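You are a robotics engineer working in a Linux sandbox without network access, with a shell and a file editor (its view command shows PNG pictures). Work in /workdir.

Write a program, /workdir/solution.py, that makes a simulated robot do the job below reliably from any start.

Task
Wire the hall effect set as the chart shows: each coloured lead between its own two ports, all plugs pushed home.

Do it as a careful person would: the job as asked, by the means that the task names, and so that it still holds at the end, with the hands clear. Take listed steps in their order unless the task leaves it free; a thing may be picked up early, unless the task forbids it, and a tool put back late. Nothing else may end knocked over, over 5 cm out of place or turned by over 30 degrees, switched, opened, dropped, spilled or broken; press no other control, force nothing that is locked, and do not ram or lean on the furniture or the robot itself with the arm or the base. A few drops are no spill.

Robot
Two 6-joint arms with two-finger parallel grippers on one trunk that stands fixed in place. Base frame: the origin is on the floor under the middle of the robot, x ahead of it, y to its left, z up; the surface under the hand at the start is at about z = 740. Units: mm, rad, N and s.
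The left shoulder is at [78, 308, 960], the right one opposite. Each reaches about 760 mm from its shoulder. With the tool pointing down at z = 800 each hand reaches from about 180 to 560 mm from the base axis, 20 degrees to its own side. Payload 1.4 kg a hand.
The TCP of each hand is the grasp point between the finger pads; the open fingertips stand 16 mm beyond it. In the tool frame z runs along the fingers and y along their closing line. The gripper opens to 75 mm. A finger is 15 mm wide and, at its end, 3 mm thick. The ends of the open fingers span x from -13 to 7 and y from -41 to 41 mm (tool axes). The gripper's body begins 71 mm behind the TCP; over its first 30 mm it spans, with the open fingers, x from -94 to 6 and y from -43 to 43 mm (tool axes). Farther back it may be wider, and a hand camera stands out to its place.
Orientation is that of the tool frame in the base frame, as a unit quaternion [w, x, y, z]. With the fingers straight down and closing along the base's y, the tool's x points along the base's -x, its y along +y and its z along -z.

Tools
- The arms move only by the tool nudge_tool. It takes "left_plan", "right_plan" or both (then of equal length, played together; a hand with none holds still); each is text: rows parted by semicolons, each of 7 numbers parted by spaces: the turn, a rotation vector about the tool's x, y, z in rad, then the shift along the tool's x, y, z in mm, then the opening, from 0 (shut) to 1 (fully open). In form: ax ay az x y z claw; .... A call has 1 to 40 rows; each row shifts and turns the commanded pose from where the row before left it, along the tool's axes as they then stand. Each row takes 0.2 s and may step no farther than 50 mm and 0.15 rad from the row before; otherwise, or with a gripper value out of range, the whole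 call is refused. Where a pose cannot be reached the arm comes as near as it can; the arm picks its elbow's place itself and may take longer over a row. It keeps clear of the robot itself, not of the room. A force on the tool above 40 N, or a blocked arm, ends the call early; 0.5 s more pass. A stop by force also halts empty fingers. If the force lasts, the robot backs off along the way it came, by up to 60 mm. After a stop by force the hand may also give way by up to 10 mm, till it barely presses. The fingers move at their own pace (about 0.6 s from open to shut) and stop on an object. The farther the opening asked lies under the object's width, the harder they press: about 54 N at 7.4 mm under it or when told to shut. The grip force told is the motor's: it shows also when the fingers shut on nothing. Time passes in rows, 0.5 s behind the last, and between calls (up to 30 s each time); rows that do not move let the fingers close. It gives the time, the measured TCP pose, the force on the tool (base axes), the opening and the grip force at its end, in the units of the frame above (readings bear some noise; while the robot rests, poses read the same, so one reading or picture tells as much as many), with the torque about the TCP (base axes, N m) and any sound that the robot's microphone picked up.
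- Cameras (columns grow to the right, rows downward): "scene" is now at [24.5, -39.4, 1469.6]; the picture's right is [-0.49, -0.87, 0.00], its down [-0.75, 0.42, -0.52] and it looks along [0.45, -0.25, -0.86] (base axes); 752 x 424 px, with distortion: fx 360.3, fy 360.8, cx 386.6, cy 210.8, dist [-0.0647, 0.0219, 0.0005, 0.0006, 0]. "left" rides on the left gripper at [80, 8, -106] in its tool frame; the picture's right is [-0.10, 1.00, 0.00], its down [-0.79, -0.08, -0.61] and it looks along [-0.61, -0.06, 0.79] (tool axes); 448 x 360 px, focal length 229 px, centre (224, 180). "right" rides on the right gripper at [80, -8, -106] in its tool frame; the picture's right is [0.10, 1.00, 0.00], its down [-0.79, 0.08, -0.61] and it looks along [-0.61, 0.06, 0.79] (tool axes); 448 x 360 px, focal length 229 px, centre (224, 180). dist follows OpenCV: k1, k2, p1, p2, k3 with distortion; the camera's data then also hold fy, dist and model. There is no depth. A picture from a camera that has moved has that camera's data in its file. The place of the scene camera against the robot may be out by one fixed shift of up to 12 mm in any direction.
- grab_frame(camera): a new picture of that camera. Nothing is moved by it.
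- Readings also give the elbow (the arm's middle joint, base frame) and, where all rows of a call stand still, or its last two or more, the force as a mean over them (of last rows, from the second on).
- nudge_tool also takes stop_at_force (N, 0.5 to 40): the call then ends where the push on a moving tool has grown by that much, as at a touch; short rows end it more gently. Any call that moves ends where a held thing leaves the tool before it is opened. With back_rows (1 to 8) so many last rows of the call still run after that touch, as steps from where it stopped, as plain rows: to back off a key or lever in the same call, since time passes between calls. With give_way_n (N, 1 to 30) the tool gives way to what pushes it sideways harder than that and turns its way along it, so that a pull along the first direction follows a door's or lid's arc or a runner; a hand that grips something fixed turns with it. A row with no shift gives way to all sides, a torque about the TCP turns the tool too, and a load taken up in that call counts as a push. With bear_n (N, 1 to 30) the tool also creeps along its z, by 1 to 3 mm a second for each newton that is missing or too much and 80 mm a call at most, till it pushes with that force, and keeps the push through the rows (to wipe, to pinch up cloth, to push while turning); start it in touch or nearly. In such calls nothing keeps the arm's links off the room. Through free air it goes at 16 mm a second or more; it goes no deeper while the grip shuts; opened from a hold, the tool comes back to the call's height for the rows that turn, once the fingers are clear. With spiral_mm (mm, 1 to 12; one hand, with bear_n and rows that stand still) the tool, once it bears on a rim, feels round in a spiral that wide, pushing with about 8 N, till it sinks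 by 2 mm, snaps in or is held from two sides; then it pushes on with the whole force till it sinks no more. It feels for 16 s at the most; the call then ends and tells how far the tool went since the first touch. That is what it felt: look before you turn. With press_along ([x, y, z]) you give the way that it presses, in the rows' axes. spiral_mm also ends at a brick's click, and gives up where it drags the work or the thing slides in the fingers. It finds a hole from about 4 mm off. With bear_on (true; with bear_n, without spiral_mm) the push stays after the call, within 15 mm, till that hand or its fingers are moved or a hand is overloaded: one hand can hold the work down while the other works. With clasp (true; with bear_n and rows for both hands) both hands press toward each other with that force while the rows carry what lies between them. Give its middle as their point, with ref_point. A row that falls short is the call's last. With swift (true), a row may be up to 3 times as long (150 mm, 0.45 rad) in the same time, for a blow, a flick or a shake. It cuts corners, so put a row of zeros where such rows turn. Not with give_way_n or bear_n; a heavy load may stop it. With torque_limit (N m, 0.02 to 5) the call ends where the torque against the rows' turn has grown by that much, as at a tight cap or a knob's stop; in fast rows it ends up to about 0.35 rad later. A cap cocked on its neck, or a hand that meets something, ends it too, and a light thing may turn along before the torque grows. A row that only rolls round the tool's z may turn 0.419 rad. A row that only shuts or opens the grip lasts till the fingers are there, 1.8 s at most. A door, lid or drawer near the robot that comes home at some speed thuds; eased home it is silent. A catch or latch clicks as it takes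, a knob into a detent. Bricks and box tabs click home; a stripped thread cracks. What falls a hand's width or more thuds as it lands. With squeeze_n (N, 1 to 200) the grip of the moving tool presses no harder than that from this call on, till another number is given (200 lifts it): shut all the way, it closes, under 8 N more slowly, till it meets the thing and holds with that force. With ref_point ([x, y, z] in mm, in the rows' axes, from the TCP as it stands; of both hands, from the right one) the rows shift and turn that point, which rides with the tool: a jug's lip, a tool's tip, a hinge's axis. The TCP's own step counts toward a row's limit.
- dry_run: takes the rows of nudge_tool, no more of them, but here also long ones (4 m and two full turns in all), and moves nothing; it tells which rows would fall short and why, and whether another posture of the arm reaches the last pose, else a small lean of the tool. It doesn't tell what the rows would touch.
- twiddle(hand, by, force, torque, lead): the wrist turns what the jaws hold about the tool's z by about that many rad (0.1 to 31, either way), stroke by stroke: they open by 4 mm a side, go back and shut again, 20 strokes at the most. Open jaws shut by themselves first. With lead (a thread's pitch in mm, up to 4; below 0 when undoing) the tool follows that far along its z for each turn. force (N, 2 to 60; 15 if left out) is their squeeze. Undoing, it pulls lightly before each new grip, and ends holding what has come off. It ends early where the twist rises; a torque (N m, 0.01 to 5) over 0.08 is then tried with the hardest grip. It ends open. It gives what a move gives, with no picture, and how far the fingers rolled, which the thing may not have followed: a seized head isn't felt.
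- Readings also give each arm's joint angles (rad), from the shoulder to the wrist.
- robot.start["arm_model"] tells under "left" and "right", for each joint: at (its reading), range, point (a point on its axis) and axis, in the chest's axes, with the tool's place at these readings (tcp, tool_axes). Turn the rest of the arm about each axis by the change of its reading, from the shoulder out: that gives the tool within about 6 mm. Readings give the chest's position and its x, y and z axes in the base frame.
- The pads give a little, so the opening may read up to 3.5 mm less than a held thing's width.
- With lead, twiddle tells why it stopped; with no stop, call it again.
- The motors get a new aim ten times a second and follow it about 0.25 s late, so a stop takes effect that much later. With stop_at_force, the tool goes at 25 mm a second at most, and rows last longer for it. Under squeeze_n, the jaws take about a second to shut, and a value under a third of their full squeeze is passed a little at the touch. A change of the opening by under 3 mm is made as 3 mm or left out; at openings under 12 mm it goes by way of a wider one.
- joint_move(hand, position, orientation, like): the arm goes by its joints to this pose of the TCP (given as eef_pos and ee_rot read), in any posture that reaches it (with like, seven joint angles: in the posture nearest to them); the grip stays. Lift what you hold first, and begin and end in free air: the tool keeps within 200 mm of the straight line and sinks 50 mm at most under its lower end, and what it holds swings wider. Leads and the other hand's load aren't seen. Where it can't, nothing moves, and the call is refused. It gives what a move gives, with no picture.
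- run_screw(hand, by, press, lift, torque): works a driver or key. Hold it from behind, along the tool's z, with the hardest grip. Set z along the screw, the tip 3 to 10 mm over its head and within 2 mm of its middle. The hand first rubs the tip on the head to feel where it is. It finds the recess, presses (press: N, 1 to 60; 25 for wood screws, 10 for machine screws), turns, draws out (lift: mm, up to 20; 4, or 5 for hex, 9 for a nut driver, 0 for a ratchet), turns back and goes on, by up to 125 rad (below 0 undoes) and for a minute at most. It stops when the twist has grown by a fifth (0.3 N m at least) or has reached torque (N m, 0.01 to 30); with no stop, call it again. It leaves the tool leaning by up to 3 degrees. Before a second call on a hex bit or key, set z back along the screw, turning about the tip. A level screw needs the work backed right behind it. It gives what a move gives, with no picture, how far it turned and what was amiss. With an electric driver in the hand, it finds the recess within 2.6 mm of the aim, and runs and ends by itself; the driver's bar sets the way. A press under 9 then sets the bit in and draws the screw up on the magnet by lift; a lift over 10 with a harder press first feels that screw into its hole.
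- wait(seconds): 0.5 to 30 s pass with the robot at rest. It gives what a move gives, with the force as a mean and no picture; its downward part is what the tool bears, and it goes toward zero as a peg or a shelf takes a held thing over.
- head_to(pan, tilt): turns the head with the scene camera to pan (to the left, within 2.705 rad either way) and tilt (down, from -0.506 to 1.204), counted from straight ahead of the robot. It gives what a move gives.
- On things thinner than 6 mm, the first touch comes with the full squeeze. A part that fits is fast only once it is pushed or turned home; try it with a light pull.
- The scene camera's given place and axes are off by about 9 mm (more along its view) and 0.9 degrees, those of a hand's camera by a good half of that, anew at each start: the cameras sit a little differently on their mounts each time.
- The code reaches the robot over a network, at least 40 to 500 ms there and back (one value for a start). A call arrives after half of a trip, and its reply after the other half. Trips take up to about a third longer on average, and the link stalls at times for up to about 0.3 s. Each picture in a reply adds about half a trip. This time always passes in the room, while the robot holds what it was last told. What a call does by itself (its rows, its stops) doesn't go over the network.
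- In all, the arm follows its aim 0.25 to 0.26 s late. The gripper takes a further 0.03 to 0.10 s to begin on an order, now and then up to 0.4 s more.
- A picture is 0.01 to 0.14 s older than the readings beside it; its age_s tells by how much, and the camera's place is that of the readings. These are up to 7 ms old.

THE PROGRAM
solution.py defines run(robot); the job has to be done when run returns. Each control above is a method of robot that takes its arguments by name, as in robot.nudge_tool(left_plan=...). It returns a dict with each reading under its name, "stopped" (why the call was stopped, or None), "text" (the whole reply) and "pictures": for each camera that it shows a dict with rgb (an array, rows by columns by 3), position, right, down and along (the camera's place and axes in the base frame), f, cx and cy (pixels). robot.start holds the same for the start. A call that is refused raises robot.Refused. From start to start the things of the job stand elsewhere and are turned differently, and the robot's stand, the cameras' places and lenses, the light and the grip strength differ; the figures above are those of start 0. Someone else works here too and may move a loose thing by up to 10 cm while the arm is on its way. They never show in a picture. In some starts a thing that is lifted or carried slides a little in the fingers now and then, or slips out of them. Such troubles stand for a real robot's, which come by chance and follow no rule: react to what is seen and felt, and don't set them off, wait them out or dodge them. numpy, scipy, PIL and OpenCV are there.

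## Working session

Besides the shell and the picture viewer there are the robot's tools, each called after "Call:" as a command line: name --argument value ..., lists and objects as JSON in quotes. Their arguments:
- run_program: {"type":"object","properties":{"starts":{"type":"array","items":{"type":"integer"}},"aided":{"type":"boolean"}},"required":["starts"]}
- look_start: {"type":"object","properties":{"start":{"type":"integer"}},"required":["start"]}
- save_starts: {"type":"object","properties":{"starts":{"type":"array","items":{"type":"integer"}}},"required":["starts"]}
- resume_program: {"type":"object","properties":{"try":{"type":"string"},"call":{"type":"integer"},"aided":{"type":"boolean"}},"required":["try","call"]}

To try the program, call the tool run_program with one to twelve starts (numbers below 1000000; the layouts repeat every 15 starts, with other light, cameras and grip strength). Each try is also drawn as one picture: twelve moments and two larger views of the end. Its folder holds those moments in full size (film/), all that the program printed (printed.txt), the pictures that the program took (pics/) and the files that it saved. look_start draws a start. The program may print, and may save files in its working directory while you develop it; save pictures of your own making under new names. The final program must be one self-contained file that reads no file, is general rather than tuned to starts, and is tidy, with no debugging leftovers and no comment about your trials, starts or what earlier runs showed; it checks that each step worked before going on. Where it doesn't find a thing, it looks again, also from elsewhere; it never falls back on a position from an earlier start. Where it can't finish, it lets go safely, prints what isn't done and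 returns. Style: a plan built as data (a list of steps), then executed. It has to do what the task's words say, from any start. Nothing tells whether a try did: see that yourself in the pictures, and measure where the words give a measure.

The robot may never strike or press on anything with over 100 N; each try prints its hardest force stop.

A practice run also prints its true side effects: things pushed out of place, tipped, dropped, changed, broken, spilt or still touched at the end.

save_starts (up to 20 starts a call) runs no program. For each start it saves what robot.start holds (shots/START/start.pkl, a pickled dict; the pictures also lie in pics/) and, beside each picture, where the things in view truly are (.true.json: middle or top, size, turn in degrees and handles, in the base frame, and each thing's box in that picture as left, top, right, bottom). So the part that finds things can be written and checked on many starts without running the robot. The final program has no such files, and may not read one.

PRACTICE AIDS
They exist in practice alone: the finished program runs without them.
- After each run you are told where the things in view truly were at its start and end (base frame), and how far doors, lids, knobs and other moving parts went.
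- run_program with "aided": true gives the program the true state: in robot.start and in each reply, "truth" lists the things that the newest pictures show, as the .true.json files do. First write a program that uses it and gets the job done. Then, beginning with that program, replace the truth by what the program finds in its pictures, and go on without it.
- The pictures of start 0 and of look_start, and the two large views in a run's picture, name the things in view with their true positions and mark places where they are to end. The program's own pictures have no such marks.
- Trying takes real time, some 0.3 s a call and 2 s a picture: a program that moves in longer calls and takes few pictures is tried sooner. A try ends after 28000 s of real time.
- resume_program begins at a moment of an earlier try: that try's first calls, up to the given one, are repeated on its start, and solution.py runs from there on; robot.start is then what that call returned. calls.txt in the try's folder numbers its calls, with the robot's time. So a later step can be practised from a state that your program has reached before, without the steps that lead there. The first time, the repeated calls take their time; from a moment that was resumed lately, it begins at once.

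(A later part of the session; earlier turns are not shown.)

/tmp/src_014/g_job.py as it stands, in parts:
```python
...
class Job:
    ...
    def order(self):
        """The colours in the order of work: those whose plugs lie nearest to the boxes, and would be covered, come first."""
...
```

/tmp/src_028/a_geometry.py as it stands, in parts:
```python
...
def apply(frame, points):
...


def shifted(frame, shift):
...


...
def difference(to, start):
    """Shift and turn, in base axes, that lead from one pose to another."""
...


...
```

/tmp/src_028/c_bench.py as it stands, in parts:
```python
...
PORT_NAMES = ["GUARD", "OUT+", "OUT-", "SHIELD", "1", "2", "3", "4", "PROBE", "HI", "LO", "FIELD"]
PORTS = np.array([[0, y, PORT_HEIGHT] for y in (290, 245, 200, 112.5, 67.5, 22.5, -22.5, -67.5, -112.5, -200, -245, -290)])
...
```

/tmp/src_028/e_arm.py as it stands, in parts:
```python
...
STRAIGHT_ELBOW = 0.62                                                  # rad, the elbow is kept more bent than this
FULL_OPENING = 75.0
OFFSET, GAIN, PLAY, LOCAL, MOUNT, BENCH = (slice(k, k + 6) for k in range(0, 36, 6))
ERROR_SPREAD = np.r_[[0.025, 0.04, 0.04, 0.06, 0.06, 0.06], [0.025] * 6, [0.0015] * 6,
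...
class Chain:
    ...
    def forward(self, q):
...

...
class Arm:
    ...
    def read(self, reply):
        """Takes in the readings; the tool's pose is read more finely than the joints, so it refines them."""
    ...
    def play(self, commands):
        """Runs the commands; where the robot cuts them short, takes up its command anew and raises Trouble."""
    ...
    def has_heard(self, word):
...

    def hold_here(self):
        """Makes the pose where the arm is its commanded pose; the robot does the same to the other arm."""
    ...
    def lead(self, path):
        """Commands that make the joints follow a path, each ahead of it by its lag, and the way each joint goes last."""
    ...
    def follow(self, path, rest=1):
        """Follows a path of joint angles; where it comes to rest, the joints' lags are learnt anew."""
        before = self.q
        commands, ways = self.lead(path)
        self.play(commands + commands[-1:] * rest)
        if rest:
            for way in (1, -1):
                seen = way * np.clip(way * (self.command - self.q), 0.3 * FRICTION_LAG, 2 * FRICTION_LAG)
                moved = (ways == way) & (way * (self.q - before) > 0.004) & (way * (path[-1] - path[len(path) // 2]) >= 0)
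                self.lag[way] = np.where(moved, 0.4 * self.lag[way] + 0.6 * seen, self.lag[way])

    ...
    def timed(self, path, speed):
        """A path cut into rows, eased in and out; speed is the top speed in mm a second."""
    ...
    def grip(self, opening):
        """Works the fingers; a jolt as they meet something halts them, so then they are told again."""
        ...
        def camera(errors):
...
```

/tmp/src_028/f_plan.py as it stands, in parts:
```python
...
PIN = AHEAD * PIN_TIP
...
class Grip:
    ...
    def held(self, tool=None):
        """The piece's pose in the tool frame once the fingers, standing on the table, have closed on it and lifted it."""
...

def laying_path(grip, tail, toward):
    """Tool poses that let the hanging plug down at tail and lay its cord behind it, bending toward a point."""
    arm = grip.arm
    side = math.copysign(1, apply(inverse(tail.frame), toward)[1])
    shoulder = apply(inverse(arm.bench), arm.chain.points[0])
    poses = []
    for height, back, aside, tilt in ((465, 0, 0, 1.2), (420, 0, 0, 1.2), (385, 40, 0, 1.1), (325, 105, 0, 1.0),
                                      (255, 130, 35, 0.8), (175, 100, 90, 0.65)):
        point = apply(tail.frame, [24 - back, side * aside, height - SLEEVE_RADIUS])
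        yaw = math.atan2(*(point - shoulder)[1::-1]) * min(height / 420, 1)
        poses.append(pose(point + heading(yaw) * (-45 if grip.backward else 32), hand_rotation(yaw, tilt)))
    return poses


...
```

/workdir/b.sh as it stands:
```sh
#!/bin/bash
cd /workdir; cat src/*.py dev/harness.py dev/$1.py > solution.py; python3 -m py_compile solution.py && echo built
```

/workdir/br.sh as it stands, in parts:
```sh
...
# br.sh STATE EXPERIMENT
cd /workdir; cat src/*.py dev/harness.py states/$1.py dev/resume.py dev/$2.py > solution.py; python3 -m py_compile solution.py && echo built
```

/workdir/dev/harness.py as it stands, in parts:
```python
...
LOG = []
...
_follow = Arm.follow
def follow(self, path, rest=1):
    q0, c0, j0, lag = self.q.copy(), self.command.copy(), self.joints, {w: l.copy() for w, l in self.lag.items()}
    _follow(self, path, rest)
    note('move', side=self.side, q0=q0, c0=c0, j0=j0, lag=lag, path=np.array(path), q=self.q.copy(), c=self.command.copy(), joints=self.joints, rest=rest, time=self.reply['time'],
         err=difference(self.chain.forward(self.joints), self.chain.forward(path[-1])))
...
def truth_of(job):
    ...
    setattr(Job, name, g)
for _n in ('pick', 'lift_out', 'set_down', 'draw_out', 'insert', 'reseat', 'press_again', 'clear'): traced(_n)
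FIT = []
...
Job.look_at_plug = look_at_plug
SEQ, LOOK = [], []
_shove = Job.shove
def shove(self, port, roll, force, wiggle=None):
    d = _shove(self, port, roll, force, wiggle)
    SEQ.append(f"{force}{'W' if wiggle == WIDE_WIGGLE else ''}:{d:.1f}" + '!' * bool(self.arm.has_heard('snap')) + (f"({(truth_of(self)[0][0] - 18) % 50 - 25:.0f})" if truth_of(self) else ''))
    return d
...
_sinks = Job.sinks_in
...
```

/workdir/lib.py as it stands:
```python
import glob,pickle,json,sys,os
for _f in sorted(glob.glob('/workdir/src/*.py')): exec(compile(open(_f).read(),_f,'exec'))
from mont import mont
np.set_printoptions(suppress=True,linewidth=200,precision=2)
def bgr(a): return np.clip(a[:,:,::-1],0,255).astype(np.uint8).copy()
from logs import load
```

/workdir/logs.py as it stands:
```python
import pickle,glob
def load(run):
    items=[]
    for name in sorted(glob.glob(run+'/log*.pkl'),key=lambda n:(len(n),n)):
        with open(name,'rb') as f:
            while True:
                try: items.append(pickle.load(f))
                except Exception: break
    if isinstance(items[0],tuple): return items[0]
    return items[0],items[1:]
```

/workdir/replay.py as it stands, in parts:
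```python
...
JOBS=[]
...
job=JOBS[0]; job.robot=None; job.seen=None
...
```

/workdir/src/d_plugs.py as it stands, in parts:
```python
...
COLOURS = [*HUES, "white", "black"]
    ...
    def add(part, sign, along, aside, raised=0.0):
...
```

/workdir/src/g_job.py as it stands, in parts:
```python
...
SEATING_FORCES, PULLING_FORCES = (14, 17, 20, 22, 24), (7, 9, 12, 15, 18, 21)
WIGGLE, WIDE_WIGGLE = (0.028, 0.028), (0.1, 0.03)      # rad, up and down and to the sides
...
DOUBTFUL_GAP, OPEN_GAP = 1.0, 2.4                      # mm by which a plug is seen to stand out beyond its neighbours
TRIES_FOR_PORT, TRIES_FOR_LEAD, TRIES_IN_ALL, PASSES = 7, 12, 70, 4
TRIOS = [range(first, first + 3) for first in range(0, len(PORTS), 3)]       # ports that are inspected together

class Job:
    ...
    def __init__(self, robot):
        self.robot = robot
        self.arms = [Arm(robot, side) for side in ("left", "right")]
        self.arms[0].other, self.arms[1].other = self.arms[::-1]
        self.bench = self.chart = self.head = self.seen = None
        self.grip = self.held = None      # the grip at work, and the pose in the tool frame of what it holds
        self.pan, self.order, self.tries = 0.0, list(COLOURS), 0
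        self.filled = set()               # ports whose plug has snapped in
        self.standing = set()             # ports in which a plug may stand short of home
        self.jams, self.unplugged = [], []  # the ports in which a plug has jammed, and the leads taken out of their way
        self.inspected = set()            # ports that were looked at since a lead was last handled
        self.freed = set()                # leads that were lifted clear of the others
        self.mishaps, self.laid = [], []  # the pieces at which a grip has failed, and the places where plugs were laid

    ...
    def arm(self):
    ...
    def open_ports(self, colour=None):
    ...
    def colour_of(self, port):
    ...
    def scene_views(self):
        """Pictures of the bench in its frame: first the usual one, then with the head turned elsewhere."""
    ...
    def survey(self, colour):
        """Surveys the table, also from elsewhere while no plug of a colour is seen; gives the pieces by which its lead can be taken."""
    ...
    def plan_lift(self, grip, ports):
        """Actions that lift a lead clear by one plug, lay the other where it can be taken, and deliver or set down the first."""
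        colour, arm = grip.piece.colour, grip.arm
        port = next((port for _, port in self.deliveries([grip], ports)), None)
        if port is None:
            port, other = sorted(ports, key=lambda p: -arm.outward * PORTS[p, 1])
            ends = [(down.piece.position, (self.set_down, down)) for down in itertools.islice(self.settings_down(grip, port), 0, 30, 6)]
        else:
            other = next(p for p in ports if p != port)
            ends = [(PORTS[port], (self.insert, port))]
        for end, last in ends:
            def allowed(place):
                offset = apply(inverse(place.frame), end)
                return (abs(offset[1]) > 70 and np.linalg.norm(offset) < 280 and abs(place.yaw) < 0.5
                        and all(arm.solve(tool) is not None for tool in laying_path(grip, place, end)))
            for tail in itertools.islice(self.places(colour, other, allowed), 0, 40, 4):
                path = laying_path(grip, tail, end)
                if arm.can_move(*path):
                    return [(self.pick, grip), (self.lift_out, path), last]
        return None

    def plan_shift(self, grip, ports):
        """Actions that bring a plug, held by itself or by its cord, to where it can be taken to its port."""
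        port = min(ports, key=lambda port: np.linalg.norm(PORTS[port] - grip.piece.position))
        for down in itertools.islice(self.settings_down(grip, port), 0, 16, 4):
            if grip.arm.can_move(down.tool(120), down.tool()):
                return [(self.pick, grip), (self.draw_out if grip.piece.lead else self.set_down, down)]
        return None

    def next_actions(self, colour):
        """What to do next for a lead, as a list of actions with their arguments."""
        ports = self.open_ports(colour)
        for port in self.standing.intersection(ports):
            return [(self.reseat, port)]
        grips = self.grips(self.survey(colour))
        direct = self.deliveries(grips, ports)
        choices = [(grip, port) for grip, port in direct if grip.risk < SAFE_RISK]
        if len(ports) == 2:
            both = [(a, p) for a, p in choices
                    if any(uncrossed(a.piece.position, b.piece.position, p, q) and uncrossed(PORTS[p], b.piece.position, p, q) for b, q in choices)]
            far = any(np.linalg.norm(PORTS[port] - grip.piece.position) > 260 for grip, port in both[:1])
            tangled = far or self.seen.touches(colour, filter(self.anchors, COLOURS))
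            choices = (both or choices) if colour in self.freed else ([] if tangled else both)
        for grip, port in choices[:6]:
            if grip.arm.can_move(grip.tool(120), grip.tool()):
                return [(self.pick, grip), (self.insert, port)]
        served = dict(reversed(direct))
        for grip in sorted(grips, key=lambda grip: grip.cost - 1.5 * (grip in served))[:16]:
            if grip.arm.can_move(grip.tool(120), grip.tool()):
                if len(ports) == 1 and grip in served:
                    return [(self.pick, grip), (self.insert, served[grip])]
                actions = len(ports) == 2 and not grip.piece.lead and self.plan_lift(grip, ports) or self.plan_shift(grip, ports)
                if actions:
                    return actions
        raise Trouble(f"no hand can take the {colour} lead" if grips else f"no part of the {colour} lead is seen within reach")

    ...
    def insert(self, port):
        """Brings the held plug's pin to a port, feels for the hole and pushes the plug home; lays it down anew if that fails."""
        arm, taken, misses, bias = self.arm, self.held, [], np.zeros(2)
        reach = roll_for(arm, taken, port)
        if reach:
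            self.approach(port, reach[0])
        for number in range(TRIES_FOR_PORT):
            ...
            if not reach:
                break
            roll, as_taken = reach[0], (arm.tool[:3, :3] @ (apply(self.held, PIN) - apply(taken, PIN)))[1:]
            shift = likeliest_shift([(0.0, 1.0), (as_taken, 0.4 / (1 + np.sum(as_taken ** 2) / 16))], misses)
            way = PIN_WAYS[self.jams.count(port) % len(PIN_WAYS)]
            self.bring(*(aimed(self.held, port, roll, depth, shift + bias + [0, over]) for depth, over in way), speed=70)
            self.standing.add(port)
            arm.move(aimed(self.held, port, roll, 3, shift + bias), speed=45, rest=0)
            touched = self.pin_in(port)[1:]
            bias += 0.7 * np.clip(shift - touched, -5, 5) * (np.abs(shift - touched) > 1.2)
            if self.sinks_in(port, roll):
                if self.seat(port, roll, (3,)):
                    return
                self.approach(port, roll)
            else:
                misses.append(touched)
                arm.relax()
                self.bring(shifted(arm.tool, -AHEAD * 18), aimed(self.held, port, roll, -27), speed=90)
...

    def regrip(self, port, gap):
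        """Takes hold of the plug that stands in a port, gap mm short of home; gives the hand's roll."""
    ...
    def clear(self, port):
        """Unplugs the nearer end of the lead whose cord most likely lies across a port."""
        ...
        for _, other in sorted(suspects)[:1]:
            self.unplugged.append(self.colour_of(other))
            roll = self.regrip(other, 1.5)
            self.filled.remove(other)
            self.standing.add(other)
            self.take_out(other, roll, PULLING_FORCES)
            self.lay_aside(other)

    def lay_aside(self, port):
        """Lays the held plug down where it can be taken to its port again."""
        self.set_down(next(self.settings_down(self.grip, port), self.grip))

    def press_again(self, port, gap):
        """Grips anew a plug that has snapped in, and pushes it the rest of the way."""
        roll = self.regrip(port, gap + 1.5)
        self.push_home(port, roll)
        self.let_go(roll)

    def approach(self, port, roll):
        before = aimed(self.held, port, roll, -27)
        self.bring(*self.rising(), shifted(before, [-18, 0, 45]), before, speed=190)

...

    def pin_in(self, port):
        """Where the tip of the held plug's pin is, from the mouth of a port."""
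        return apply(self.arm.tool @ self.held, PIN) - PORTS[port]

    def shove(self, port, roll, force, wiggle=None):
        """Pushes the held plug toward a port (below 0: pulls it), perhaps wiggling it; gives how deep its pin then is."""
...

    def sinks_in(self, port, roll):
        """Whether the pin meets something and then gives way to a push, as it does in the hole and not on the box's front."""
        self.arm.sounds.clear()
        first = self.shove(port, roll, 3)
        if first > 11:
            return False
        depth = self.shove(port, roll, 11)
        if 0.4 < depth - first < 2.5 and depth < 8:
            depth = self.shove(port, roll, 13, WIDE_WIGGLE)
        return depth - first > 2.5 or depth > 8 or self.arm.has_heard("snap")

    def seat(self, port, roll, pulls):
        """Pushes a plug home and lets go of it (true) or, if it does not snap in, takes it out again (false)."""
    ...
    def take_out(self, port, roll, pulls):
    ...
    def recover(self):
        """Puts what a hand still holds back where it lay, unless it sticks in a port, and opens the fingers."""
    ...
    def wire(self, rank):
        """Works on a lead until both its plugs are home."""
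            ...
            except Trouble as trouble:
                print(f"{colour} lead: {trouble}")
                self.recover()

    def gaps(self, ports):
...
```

```bash
cd /workdir && cat > an19.py <<'E'
from lib import *
for a in sys.argv[1:]:
    run,lo,hi=a.split(':'); st,LOG=load('runs/'+run.replace('_','_start')); print('==',a)
    for l in LOG:
        if l['kind']=='call' and int(lo)<=l['call']<=int(hi) and l['name']!='dry_run':
            t=[x for x in l['reply']['text'].splitlines() if not x.startswith(('left_','right_','chest','head p','time','left joints','right joints','stops so'))]
            r=l['reply']
            print(l['call'],l['name'],str(list(l['kw'].items())[0])[:14],'L',r['left_eef_pos'],r['left_force'][2],'R',r['right_eef_pos'],r['right_force'][2],' | '.join(t)[:150])
E
python3 an19.py 023_33:109:137 023_34:66:82 025_48:113:127 | cut -c1-260
```

```text
== 023_33:109:137
109 nudge_tool ('left_plan',  L [229.2, 485.8, 973.3] -4.2 R [224.1, -478.2, 977.8] -0.6 
112 nudge_tool ('right_plan', L [229.6, 485.8, 973.9] -3.8 R [458.4, -45.1, 805.0] 3.2 
114 nudge_tool ('right_plan', L [229.7, 485.9, 974.0] -3.2 R [463.1, -42.1, 769.4] 3.5 
115 nudge_tool ('right_plan', L [229.8, 486.0, 974.0] -3.0 R [464.7, -43.5, 758.7] 3.1 
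116 nudge_tool ('right_plan', L [229.8, 486.1, 974.1] -3.1 R [463.6, -44.6, 755.8] 7.2 
117 nudge_tool ('right_plan', L [229.9, 486.1, 974.1] -3.0 R [465.0, -44.1, 755.8] 8.2 
118 nudge_tool ('right_plan', L [229.9, 486.2, 974.2] -2.5 R [465.8, -44.6, 775.7] -4.0 
120 nudge_tool ('right_plan', L [230.1, 486.3, 974.3] -1.7 R [482.7, -33.5, 783.1] 1.1 
122 nudge_tool ('right_plan', L [230.2, 486.7, 974.2] -1.6 R [505.5, -34.5, 785.5] 2.0 
123 nudge_tool ('right_plan', L [230.2, 486.7, 974.2] -2.9 R [513.0, -36.2, 785.5] 1.6 
124 nudge_tool ('right_plan', L [230.2, 486.8, 974.3] -1.5 R [516.9, -36.1, 786.6] -0.1 
125 nudge_tool ('right_plan', L [230.3, 486.8, 974.3] -1.8 R [525.7, -35.9, 786.8] -0.5 
126 nudge_tool ('right_plan', L [230.7, 487.3, 974.6] -0.1 R [529.2, -35.3, 787.3] 1.9 heard: snap | stopped in row 11 (right hand): the arm was blocked; the commanded pose is now the measured one
127 joint_move ('hand', 'righ L [230.6, 487.4, 974.6] 0.4 R [528.3, -34.8, 787.0] 0.8 
128 nudge_tool ('right_plan', L [230.6, 487.4, 974.6] 0.1 R [533.8, -36.1, 788.2] 0.7 
129 nudge_tool ('right_plan', L [230.6, 487.4, 974.6] -1.0 R [528.9, -35.2, 786.9] 1.7 
130 nudge_tool ('right_plan', L [230.6, 487.4, 974.6] 1.3 R [528.4, -34.8, 786.9] 0.3 
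131 nudge_tool ('right_plan', L [230.6, 487.4, 974.6] -0.3 R [515.4, -34.5, 815.6] -2.3 
132 nudge_tool ('right_plan', L [230.6, 487.3, 974.6] 0.1 R [224.5, -478.9, 975.4] -3.7 
135 nudge_tool ('left_plan',  L [436.4, -144.4, 809.6] 2.0 R [224.0, -478.3, 976.0] -4.0 
137 nudge_tool ('left_plan',  L [451.4, -145.1, 786.5] 2.6 R [224.1, -478.5, 976.1] -3.4 
== 023_34:66:82
67 nudge_tool ('right_plan', L [223.2, 475.1, 979.6] -1.7 R [454.0, 55.9, 788.3] 2.1 
68 nudge_tool ('right_plan', L [223.2, 475.1, 979.6] -1.6 R [464.6, 60.0, 793.3] 0.5 
69 nudge_tool ('right_plan', L [223.2, 475.2, 979.6] -1.0 R [468.3, 59.0, 794.0] 0.5 
70 nudge_tool ('right_plan', L [223.3, 475.2, 979.7] -1.5 R [476.9, 57.2, 794.7] -0.5 
71 nudge_tool ('right_plan', L [223.8, 475.6, 979.5] 0.1 R [479.6, 59.5, 794.7] -0.2 heard: snap | stopped in row 11 (right hand): the arm was blocked; the commanded pose is now the measured one
72 joint_move ('hand', 'righ L [223.7, 475.6, 979.5] 0.1 R [478.6, 59.9, 794.2] -0.2 
73 nudge_tool ('right_plan', L [223.8, 475.6, 979.5] 0.2 R [484.8, 54.8, 795.4] 0.4 
74 nudge_tool ('right_plan', L [223.7, 475.6, 979.5] -0.6 R [479.2, 59.4, 794.1] 3.9 
75 nudge_tool ('right_plan', L [223.7, 475.6, 979.5] 0.0 R [477.8, 57.5, 791.2] 0.4 
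76 nudge_tool ('right_plan', L [223.7, 475.6, 979.5] -0.9 R [459.9, 56.2, 819.5] -2.2 
77 nudge_tool ('right_plan', L [223.8, 475.6, 979.5] 0.2 R [228.7, -492.9, 975.0] -4.5 
80 nudge_tool ('left_plan',  L [383.8, -134.1, 800.5] 2.9 R [228.4, -492.1, 975.7] -3.2 
82 nudge_tool ('left_plan',  L [397.4, -139.9, 780.7] 2.9 R [228.4, -492.2, 975.8] -3.8 
== 025_48:113:127
113 nudge_tool ('right_plan', L [234.2, 483.7, 975.8] -2.6 R [513.2, -34.8, 785.0] 1.2 
114 nudge_tool ('right_plan', L [234.2, 483.8, 975.9] -2.5 R [516.8, -35.2, 786.0] 1.5 
115 nudge_tool ('right_plan', L [234.3, 483.9, 975.9] -1.6 R [525.8, -35.8, 786.7] -0.4 
116 nudge_tool ('right_plan', L [235.1, 484.2, 976.1] -0.2 R [528.7, -35.0, 787.2] 0.4 heard: snap | stopped in row 11 (right hand): the arm was blocked; the commanded pose is now the measured one
117 joint_move ('hand', 'righ L [235.0, 484.3, 976.1] 1.0 R [527.7, -34.6, 786.4] 0.4 
118 nudge_tool ('right_plan', L [235.0, 484.3, 976.1] -0.6 R [533.2, -35.7, 788.0] 1.6 
119 nudge_tool ('right_plan', L [235.0, 484.3, 976.1] 0.1 R [528.1, -34.8, 786.6] 1.8 
120 nudge_tool ('right_plan', L [235.0, 484.3, 976.1] -0.6 R [528.9, -34.3, 786.9] 0.3 
121 nudge_tool ('right_plan', L [235.0, 484.3, 976.1] -0.1 R [512.3, -34.3, 811.0] -2.6 
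122 nudge_tool ('right_plan', L [235.0, 484.2, 976.1] 0.4 R [226.1, -478.8, 975.7] -3.7 
125 nudge_tool ('left_plan',  L [439.9, -138.5, 816.1] 2.4 R [225.8, -478.0, 976.5] -2.4 
127 nudge_tool ('left_plan',  L [451.6, -140.4, 786.7] 3.0 R [225.9, -478.2, 976.6] -2.6 
```

```bash
cd /workdir && python3 sc2.py 028_57:265 028_57:578 028_57:595 028_57:729 028_57:779
```

```text
(no output)
```

View /workdir/v/a.png

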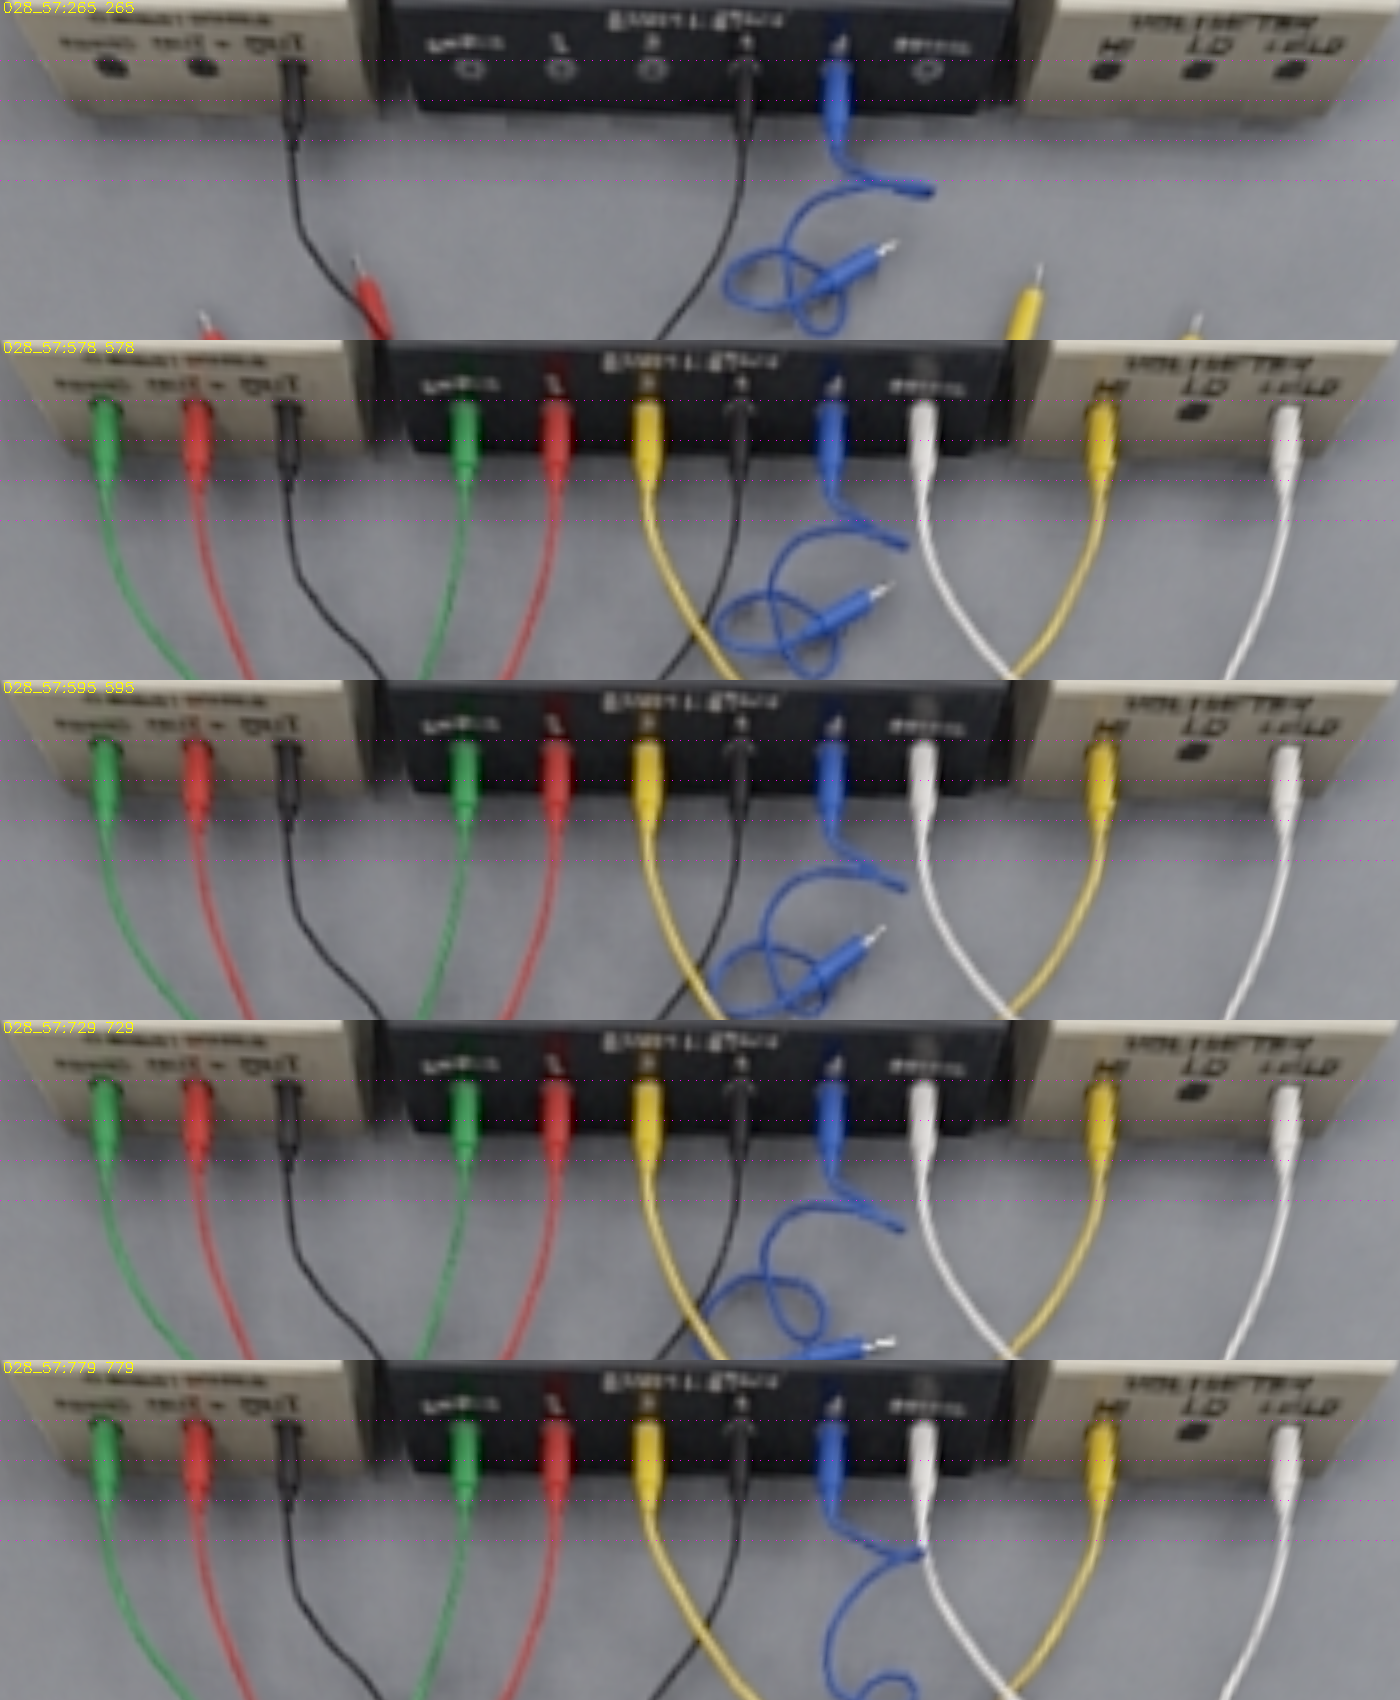

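```bash
cd /workdir && python3 - <<'E'
import pickle,numpy as np
np.set_printoptions(suppress=True,linewidth=200,precision=1)
R=pickle.load(open('an18.pkl','rb'))
m=R[R[:,5]==0]
print(len(m),'misses; gaps',np.unique(m[:,9],return_counts=True))
f=m[m[:,9]<=-15]
print('est at face',np.percentile(f[:,6],[5,15,25,50,60,70,75,90]))
print(m[m[:,9]>-15][:,[0,1,2,3,4,6,9]])
o=f[np.argsort(f[:,6])]
print(o[:,[6,4]].T)
E
cp -r src keep/src_028
```

```text
117 misses; gaps (array([-16., -15.,  -8.,  -7.,  -3.]), array([107,   6,   1,   1,   2]))
est at face [-2.6 -1.6 -1.2  0.   0.7  3.   3.8  5.1]
[[ 23.   34.  615.    4.3  -3.3  12.3  -8. ]
 [ 23.   34.  621.    3.3  -4.5  12.3  -7. ]
 [ 28.   53.  324.    2.5   7.   15.5  -3. ]
 [ 28.   53.  330.    1.9   7.2  14.9  -3. ]]
[[-8.8 -6.4 -4.8 -4.7 -2.7 -2.7 -2.6 -2.3 -2.2 -2.1 -2.1 -2.  -1.9 -1.7 -1.7 -1.6 -1.6 -1.6 -1.6 -1.5 -1.5 -1.4 -1.4 -1.4 -1.4 -1.4 -1.3 -1.3 -1.2 -1.2 -1.2 -1.2 -1.2 -1.2 -1.1 -1.1 -1.  -0.9 -0.9
  -0.9 -0.9 -0.8 -0.7 -0.7 -0.6 -0.5 -0.5 -0.5 -0.5 -0.4 -0.4 -0.4 -0.4 -0.3 -0.2 -0.1  0.   0.   0.1  0.3  0.4  0.4  0.5  0.6  0.6  0.6  0.7  0.7  0.9  1.   1.4  1.5  1.7  1.9  2.   2.   2.2  2.4
   3.   3.1  3.5  3.5  3.6  3.7  3.8  3.8  3.8  3.9  4.3  4.3  4.5  4.7  4.7  4.8  4.9  4.9  4.9  5.   5.   5.   5.1  5.1  5.1  5.2  5.3  5.3  5.3  5.3  5.4  5.5  5.6  5.9  6. ]
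 [ 8.2 -1.4 -2.  -2.3 -0.8 -0.5  0.2  1.  -0.6  0.  -0.7 -0.1  0.4  0.1 -1.9  0.6  1.5 -1.  -2.1 -0.  -0.7 -0.6 -1.8 -0.   0.5 -0.5 -0.1 -1.7 -0.2 -0.2 -0.5 -0.6 -0.7 -1.2  0.  -0.   0.1 -1.5 -1.4
  -0.6 -1.4 -0.3  0.5 -0.4 -0.8 -2.7  0.4 -1.2  0.3 -0.7 -0.2  0.2 -1.  -1.3  0.3 -0.7 -0.4  0.4  0.4  0.6 -1.   1.2  0.5  0.8 -0.8  0.3  0.9  2.   1.2  0.1 -0.4  0.3  0.1  1.4  0.4  0.3 -0.3  1.5
   3.2  1.   0.8  0.6  1.1  2.1  2.9  3.3  3.3  2.7  0.2  3.3  2.6  2.8  1.5  1.   3.9  4.1  3.2  0.4  1.4  0.9  3.5  3.7  1.5  3.7  2.3  2.8  4.   0.7  3.5  4.3  4.2  5.   3.5]]
```

```bash
cd /workdir && python3 - <<'E'
import re
def sub(path, old, new):
    s=open(path).read(); assert s.count(old)==1,(path,old,s.count(old)); open(path,'w').write(s.replace(old,new))
e='src/e_arm.py'
sub(e,'''FULL_OPENING = 75.0
''','''ASTRAY = 8.0                                                           # mm, more than friction leaves the tool off its goal
FULL_OPENING = 75.0
''')
sub(e,'''        """Follows a path of joint angles; where it comes to rest, the joints' lags are learnt anew."""
        before = self.q
        commands, ways = self.lead(path)
        self.play(commands + commands[-1:] * rest)
        if rest:
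''','''        """Follows a path of joint angles. Where it comes to rest, it goes again if it is astray, or else learns the joints' lags anew."""
        before = self.q
        commands, ways = self.lead(path)
        self.play(commands + commands[-1:] * rest)
        if rest and np.linalg.norm(difference(self.chain.forward(self.joints), self.chain.forward(path[-1]))[:3]) > ASTRAY:
            self.hold_here()
            self.play(self.lead(self.timed([self.joints, path[-1]], 100.0))[0])
        elif rest:
''')
f='src/f_plan.py'
sub(f,'''def laying_path(''','''def felt_at(held, camera, depth):
    """A held plug's pose, corrected along the camera's line of sight where its pin met the box at an unlikely depth."""
    sight = (held[:3, 3] - camera[:3, 3]) * [1, 0, 1]
    return shifted(held, sight * (np.clip(depth, -2.5, 1.0) - depth) / (sight @ held[:3, 0]))


def laying_path(''')
g='src/g_job.py'
sub(g,'''(as_taken, 0.4 / (1 + np.sum(as_taken ** 2) / 16))], misses)
''','''(as_taken, 0.4 / (1 + np.sum(as_taken ** 2) / 16))],
                                    [self.pin_in(port, tool)[1:] for tool in misses])
''')
sub(g,'''            touched = self.pin_in(port)[1:]
            bias += 0.7 * np.clip(shift - touched, -5, 5) * (np.abs(shift - touched) > 1.2)
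            if self.sinks_in(port, roll):
                if self.seat(port, roll, (3,)):
                    return
                self.approach(port, roll)
            else:
                misses.append(touched)
''','''            tool, off = arm.tool, shift - self.pin_in(port)[1:]
            bias += 0.7 * np.clip(off, -5, 5) * (np.abs(off) > 1.2)
            arm.sounds.clear()
            met = self.shove(port, roll, 3)
            if met < 11 and self.sinks_in(port, roll, met):
                if self.seat(port, roll, (3,)):
                    return
                self.approach(port, roll)
            else:
                misses.append(tool)
                taken = felt_at(self.held, arm.mount, met) if 1.5 < abs(met + 0.5) - 1 < 7 else taken
''')
sub(g,'''    def pin_in(self, port):
        """Where the tip of the held plug's pin is, from the mouth of a port."""
        return apply(self.arm.tool @ self.held, PIN) - PORTS[port]
''','''    def pin_in(self, port, tool=None):
        """Where the tip of the held plug's pin is, or was at another pose of the tool, from the mouth of a port."""
        return apply((self.arm.tool if tool is None else tool) @ self.held, PIN) - PORTS[port]
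''')
sub(g,'''    def sinks_in(self, port, roll):
        """Whether the pin meets something and then gives way to a push, as it does in the hole and not on the box's front."""
        self.arm.sounds.clear()
        first = self.shove(port, roll, 3)
        if first > 11:
            return False
        depth = self.shove(port, roll, 11)
        if 0.4 < depth - first < 2.5 and depth < 8:
            depth = self.shove(port, roll, 13, WIDE_WIGGLE)
        return depth - first > 2.5 or depth > 8 or self.arm.has_heard("snap")
''','''    def sinks_in(self, port, roll, met):
        """Whether the pin, which has met something at that depth, gives way to a push, as it does in the hole and not on the box's front."""
        depth = self.shove(port, roll, 11)
        if 0.4 < depth - met < 2.5 and depth < 8:
            depth = self.shove(port, roll, 13, WIDE_WIGGLE)
        return depth - met > 2.5 or depth > 8 or self.arm.has_heard("snap")
''')
sub(g,'''taken = felt_at(self.held, arm.mount, met) if 1.5 < abs(met + 0.5) - 1 < 7 else taken''','''taken = felt_at(self.held, arm.mount, met) if 2.5 < abs(met + 0.5) < 8 else taken''')
sub(g,'''            self.unplugged.append(self.colour_of(other))
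            roll = self.regrip(other, 1.5)
            self.filled.remove(other)
            self.standing.add(other)
            self.take_out(other, roll, PULLING_FORCES)
            self.lay_aside(other)
''','''            self.unplugged.append(self.colour_of(other))
            self.unplug(other)
            self.lay_aside(other)

    def start_over(self, port):
        """Unplugs a lead whose other end cannot be got into its port, and lifts it clear so that it untwists and is laid anew."""
        colour = self.colour_of(port)
        self.setbacks[colour] = 0
        self.survey(colour)
        self.unplug(port)
        for action, argument in self.plan_lift(self.grip, self.chart[colour]) or [(self.lay_aside, port)]:
            action(argument)

    def unplug(self, port):
        self.inspected = set()
        roll = self.regrip(port, 1.5)
        self.filled.remove(port)
        self.standing.add(port)
        self.take_out(port, roll, PULLING_FORCES)
''')
sub(g,'''        """Actions that lift a lead clear by one plug, lay the other where it can be taken, and deliver or set down the first."""''','''        """Actions that lift a lead clear by a held plug, lay the other where it can be taken, and deliver or set down the first."""''')
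sub(g,'''                    return [(self.pick, grip), (self.lift_out, path), last]
        return None''','''                    return [(self.lift_out, path), last]
        return []''')
sub(g,'''                return [(self.pick, grip), (self.draw_out if grip.piece.lead else self.set_down, down)]
        return None''','''                return [(self.draw_out if grip.piece.lead else self.set_down, down)]
        return []''')
sub(g,'''                if actions:
                    return actions
''','''                if actions:
                    return [(self.pick, grip), *actions]
''')
sub(g,'''        """Actions that bring a plug, held by itself or by its cord, to where it can be taken to its port."""''','''        """Actions that bring a plug, once it or its cord is held, to where it can be taken to its port."""''')
sub(g,'''            return [(self.reseat, port)]
        grips''','''            return [(self.reseat, port)]
        if len(ports) == 1 and self.setbacks[colour] >= PATIENCE:
            return [(self.start_over, sum(self.chart[colour]) - ports[0])]
        grips''')
sub(g,'''                print(f"{colour} lead: {trouble}")
                self.recover()''','''                print(f"{colour} lead: {trouble}")
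                self.setbacks[colour] += len(self.open_ports(colour)) == 1
                self.recover()''')
sub(g,'''        self.inspected = set()            # ports''','''        self.setbacks = dict.fromkeys(COLOURS, 0)
        self.inspected = set()            # ports''')
sub(g,'''TRIES_FOR_PORT, TRIES_FOR_LEAD, TRIES_IN_ALL, PASSES = 7, 12, 70, 4
''','''TRIES_FOR_PORT, TRIES_FOR_LEAD, TRIES_IN_ALL, PASSES = 7, 14, 80, 4
PATIENCE = 6                  # setbacks with the second end of a lead after which the first is unplugged again
''')
h='dev/harness.py'
sub(h,"'press_again', 'clear')","'press_again', 'clear', 'start_over')")
sub(h,'''def sinks_in(self, port, roll):
    t0, tr0 = apply(self.arm.tool @ self.held, PIN) - PORTS[port], truth_of(self); SEQ.clear()
    r = _sinks(self, port, roll)''','''def sinks_in(self, port, roll, met):
    t0, tr0 = TOUCH; SEQ[:] = SEQ[-1:]
    r = _sinks(self, port, roll, met)''')
sub(h,'''    d = _shove(self, port, roll, force, wiggle)
''','''    TOUCH[:] = self.pin_in(port), truth_of(self)
    d = _shove(self, port, roll, force, wiggle)
    if force == 3 and d >= 11: print('    nothing met', PORT_NAMES[port], d)
''')
sub(h,'SEQ, LOOK = [], []','SEQ, LOOK, TOUCH = [], [], []')
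sub(h,'''    _follow(self, path, rest)
''','''    n = self.robot.calls
    _follow(self, path, rest)
    if self.robot.calls > n + 2: print(f'    astray #{n + 1} {self.side} now', difference(self.chain.forward(self.joints), self.chain.forward(path[-1]))[:3].round(0))
''')
E
cat replay.py br.sh; ls dev states; cat dev/x3.py
```

```text
# replay.py RUN(017_24) CALL [srcdir] : replays a logged try offline and writes the job's state at that call to states/RUN_CALL.py
import glob,pickle,sys,os,base64,zlib
from logs import load
run_name,upto=sys.argv[1],int(sys.argv[2])
src=sys.argv[3] if len(sys.argv)>3 else '/tmp/src_'+run_name.split('_')[0]
for _f in sorted(glob.glob(src+'/*.py')): exec(compile(open(_f).read(),_f,'exec'))
st,LOG=load('runs/'+run_name.replace('_','_start'))
calls=[l for l in LOG if l['kind'] in('call','pic')]
class Done(BaseException): pass
class Fake:
    class Refused(Exception): pass
    start=st; n=0
    def __getattr__(self,name):
        def call(**kw):
            if self.n>=upto: raise Done()
            l=calls[self.n]
            if name!=l.get('name','grab_frame'):
                print('mismatch at',self.n+1,name,l.get('name')); raise self.Refused('x')
            self.n+=1
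            if l['kind']=='pic': return dict(pictures={l['cam']:l['pic']},text='')
            return l['reply']
        return call
JOBS=[]
_init=Job.__init__
def init(self,robot): _init(self,robot); JOBS.append(self)
Job.__init__=init
try: run(Fake())
except Done: pass
job=JOBS[0]; job.robot=None; job.seen=None
for a in job.arms: a.robot=None
os.makedirs('states',exist_ok=True)
open(f'states/{run_name}_{upto}.py','w').write('STATE = '+repr(base64.b64encode(zlib.compress(pickle.dumps(job))).decode())+'\n')
print(job.filled, job.grip and job.grip.piece, job.grip and job.arm.side)
#!/bin/bash
# br.sh STATE EXPERIMENT
cd /workdir; cat src/*.py dev/harness.py states/$1.py dev/resume.py dev/$2.py > solution.py; python3 -m py_compile solution.py && echo built
dev:
c1.py
cal.py
fr.py
g1.py
g2.py
g3.py
harness.py
m1.py
resume.py
util.py
x1.py
x2.py
x3.py

states:
017_16_515.py
017_16_517.py
017_24_317.py
023_38_617.py
025_40_244.py
def experiment(job):
    job.filled, job.standing, job.jams, job.tries, job.unplugged = set(job.filled), set(job.standing), [3], 0, []
    JOBS.append(job)
    job.survey('green')
    job.wire(job.order.index('green'))
    print(job.filled, job.jams, job.unplugged)
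    job.wire(job.order.index('red'))
    print(job.filled, job.jams, job.unplugged)
    job.inspect(TRIOS[1])
    for v, _ in itertools.islice(job.scene_views(), 1): pass
```

```bash
cd /workdir && ls /tmp/src_028 && python3 replay.py 028_57 576 && cat dev/resume.py && cat > dev/x4.py <<'E'
def experiment(job):
    job.setbacks = dict.fromkeys(COLOURS, 0); job.setbacks['blue'] = 9
    JOBS.append(job)
    job.wire(job.order.index('blue'))
    print(job.filled, job.jams, job.unplugged)
    for v, _ in itertools.islice(job.scene_views(), 1): pass
E
./br.sh 028_57_576 x4; sed -n 574,578p runs/028_start57/calls.txt
```

```text
a_geometry.py
b_view.py
c_bench.py
d_plugs.py
e_arm.py
f_plan.py
g_job.py
h_run.py
blue lead: the hand is held back by 23 mm
blue lead: the hand is held back by 16 mm
blue lead: the blue plug at -185, 65, turned -70 lies too close to another cord
blue lead: the hand is held back by 15 mm
blue lead: the fingers closed to 0.0 mm on the blue cord at -169, -48, turned -40
blue lead: the blue cord at -144, -56, turned -41 lies too close to another cord
blue lead: the blue plug at -95, -61, turned 27 lies too close to another cord
blue lead: the hand is held back by 22 mm
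blue lead: the blue plug at -84, -78, turned -57 cannot be taken as it lies
white lead: the hand is held back by 14 mm
{0, 1, 2, 3, 4, 5, 6, 7, 8, 9, 11} green plug at -217, -8, turned -69 left
import base64, zlib, io, traceback
class _U(pickle.Unpickler):
    def find_class(self, module, name):
        return globals()[name] if module == '__main__' else super().find_class(module, name)
def resumed(robot):
    job = _U(io.BytesIO(zlib.decompress(base64.b64decode(STATE)))).load()
    job.robot = robot = Spy(robot); robot.job = job
    for a in job.arms: a.robot = robot
    job.__dict__.setdefault('standing', {})
    return job
def show(job, tag=''):
    r, s = job.arm.reply, job.arm.side
    print(tag, r[s + '_eef_pos'], 'F', r[s + '_force'], 'M', r[s + '_moment'], 'w', r[s + '_grip_width'], truth_of(job), (r.get('stopped') or '')[11:60], *job.arm.sounds)
def run(robot):
    job = resumed(robot)
    try: experiment(job)
    except Exception: print(traceback.format_exc())
    flush()
built
574 1090.6 s dry_run
575 1092.2 s nudge_tool
576 1092.6 s grab_frame
577 1097.8 s nudge_tool
578 1098.1 s grab_frame
```

Call:
resume_program --try "028_start57" --call 576 --aided true

```text
start 57: the program ran to its end; ended at 1240 s after 71 calls; force stops 0; side effects: none; picture: runs/029_start57/film.png
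truly, at the start (base frame, mm): blue lead middle [327.0, 316.0, 743.0]; blue plug middle [442.0, 357.0, 745.0], turned -91.0 degrees; blue plug middle [441.0, 272.0, 745.0], turned -91.0 degrees; red lead middle [332.0, 159.0, 743.0]; red plug middle [427.0, 236.0, 745.0], turned -71.0 degrees; red plug middle [454.0, 156.0, 745.0], turned -71.0 degrees; white lead middle [300.0, -59.0, 743.0]; white plug middle [401.0, 10.0, 745.0], turned -76.0 degrees; white plug middle [422.0, -73.0, 745.0], turned -76.0 degrees; black lead middle [379.0, -73.0, 743.0]; black plug middle [492.0, -30.0, 745.0], turned -88.0 degrees; black plug middle [495.0, -114.0, 745.0], turned -91.0 degrees; yellow lead middle [329.0, -188.0, 743.0]; yellow plug middle [450.0, -179.0, 745.0], turned -106.0 degrees; yellow plug middle [427.0, -261.0, 745.0], turned -106.0 degrees; green lead middle [254.0, -276.0, 742.0]
truly, at the end (base frame, mm): blue lead middle [476.0, -180.0, 779.0]; blue plug middle [543.0, -255.0, 776.0], turned 91.0 degrees; blue plug middle [543.0, -78.0, 776.0], turned -90.0 degrees; red lead middle [436.0, 147.0, 757.0]; red plug middle [543.0, 235.0, 776.0], turned -90.0 degrees; red plug middle [543.0, 57.0, 776.0], turned -90.0 degrees; white lead middle [437.0, -219.0, 764.0]; white plug middle [543.0, -300.0, 776.0], turned 90.0 degrees; white plug middle [543.0, -123.0, 776.0], turned -90.0 degrees; black lead middle [444.0, 78.0, 756.0]; black plug middle [543.0, 190.0, 776.0], turned -90.0 degrees; black plug middle [543.0, -33.0, 776.0], turned -90.0 degrees; yellow lead middle [443.0, -100.0, 757.0]; yellow plug middle [543.0, 12.0, 776.0], turned -90.0 degrees; yellow plug middle [543.0, -210.0, 776.0], turned -90.0 degrees; green lead middle [437.0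, 187.0, 766.0]
[0 #0] start_over 7
    10 heard: pop
    pull -7:15.3(0) -9:14.7(-1) -12:14.4(-1) -15:-95.0(-15) OUT ([432.0, -91.0, 751.0], -82.0, 70)
[1121 #12] lift_out [ -76.75 -219.81  465.  ]
    astray #14 right now [-2. -0.  1.]
[1135 #17] insert 7
    try 4 #19 fit 0.53 pitch -2 pin [-1.5 -0.2 -2.2] sock 0 roll 0.0 touch [ 0.1 -0.9 -0.9] ([528.0, -78.0, 773.0], -91.0, 94) 3:1.9(-13) 11:6.1(-8) IN
    home 14:8.8(-6) 17:9.2(-5) 20:10.2(-4) 22:14.4!(0) 22:13.7!(0)
[1176 #38] pick right blue plug at -220, -212, turned -61 tilt 0.5 back False cost 1.4
[1189 #45] insert 10
    try LO #48 fit 0.52 pitch -0 pin [ 0.6 -0.1 -0.7] sock 0 roll 0.0 touch [ 1.6 -0.2  0.8] ([528.0, -255.0, 777.0], 89.0, 91) 3:2.6(-13) 11:4.4(-11) 13W:10.9(-5) IN
    home 14:11.2(-4) 17:11.5(-4) 20:11.5(-4) 22:11.5(-4) 24:15.7!(0) 22:15.4!(0)
{0, 1, 2, 3, 4, 5, 6, 7, 8, 9, 10, 11} [] []
```

```bash
cd /workdir && ./b.sh m1 && rm -rf /tmp/src_030 && cp -r src /tmp/src_030 && grep -n "start_over\|felt_at\|ASTRAY" solution.py
```

```text
built
732:ASTRAY = 8.0                                                           # mm, more than friction leaves the tool off its goal
956:        if rest and np.linalg.norm(difference(self.chain.forward(self.joints), self.chain.forward(path[-1]))[:3]) > ASTRAY:
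1175:def felt_at(held, camera, depth):
1432:            return [(self.start_over, sum(self.chart[colour]) - ports[0])]
1573:                taken = felt_at(self.held, arm.mount, met) if 2.5 < abs(met + 0.5) < 8 else taken
1632:    def start_over(self, port):
1905:for _n in ('pick', 'lift_out', 'set_down', 'draw_out', 'insert', 'reseat', 'press_again', 'clear', 'start_over'): traced(_n)
```

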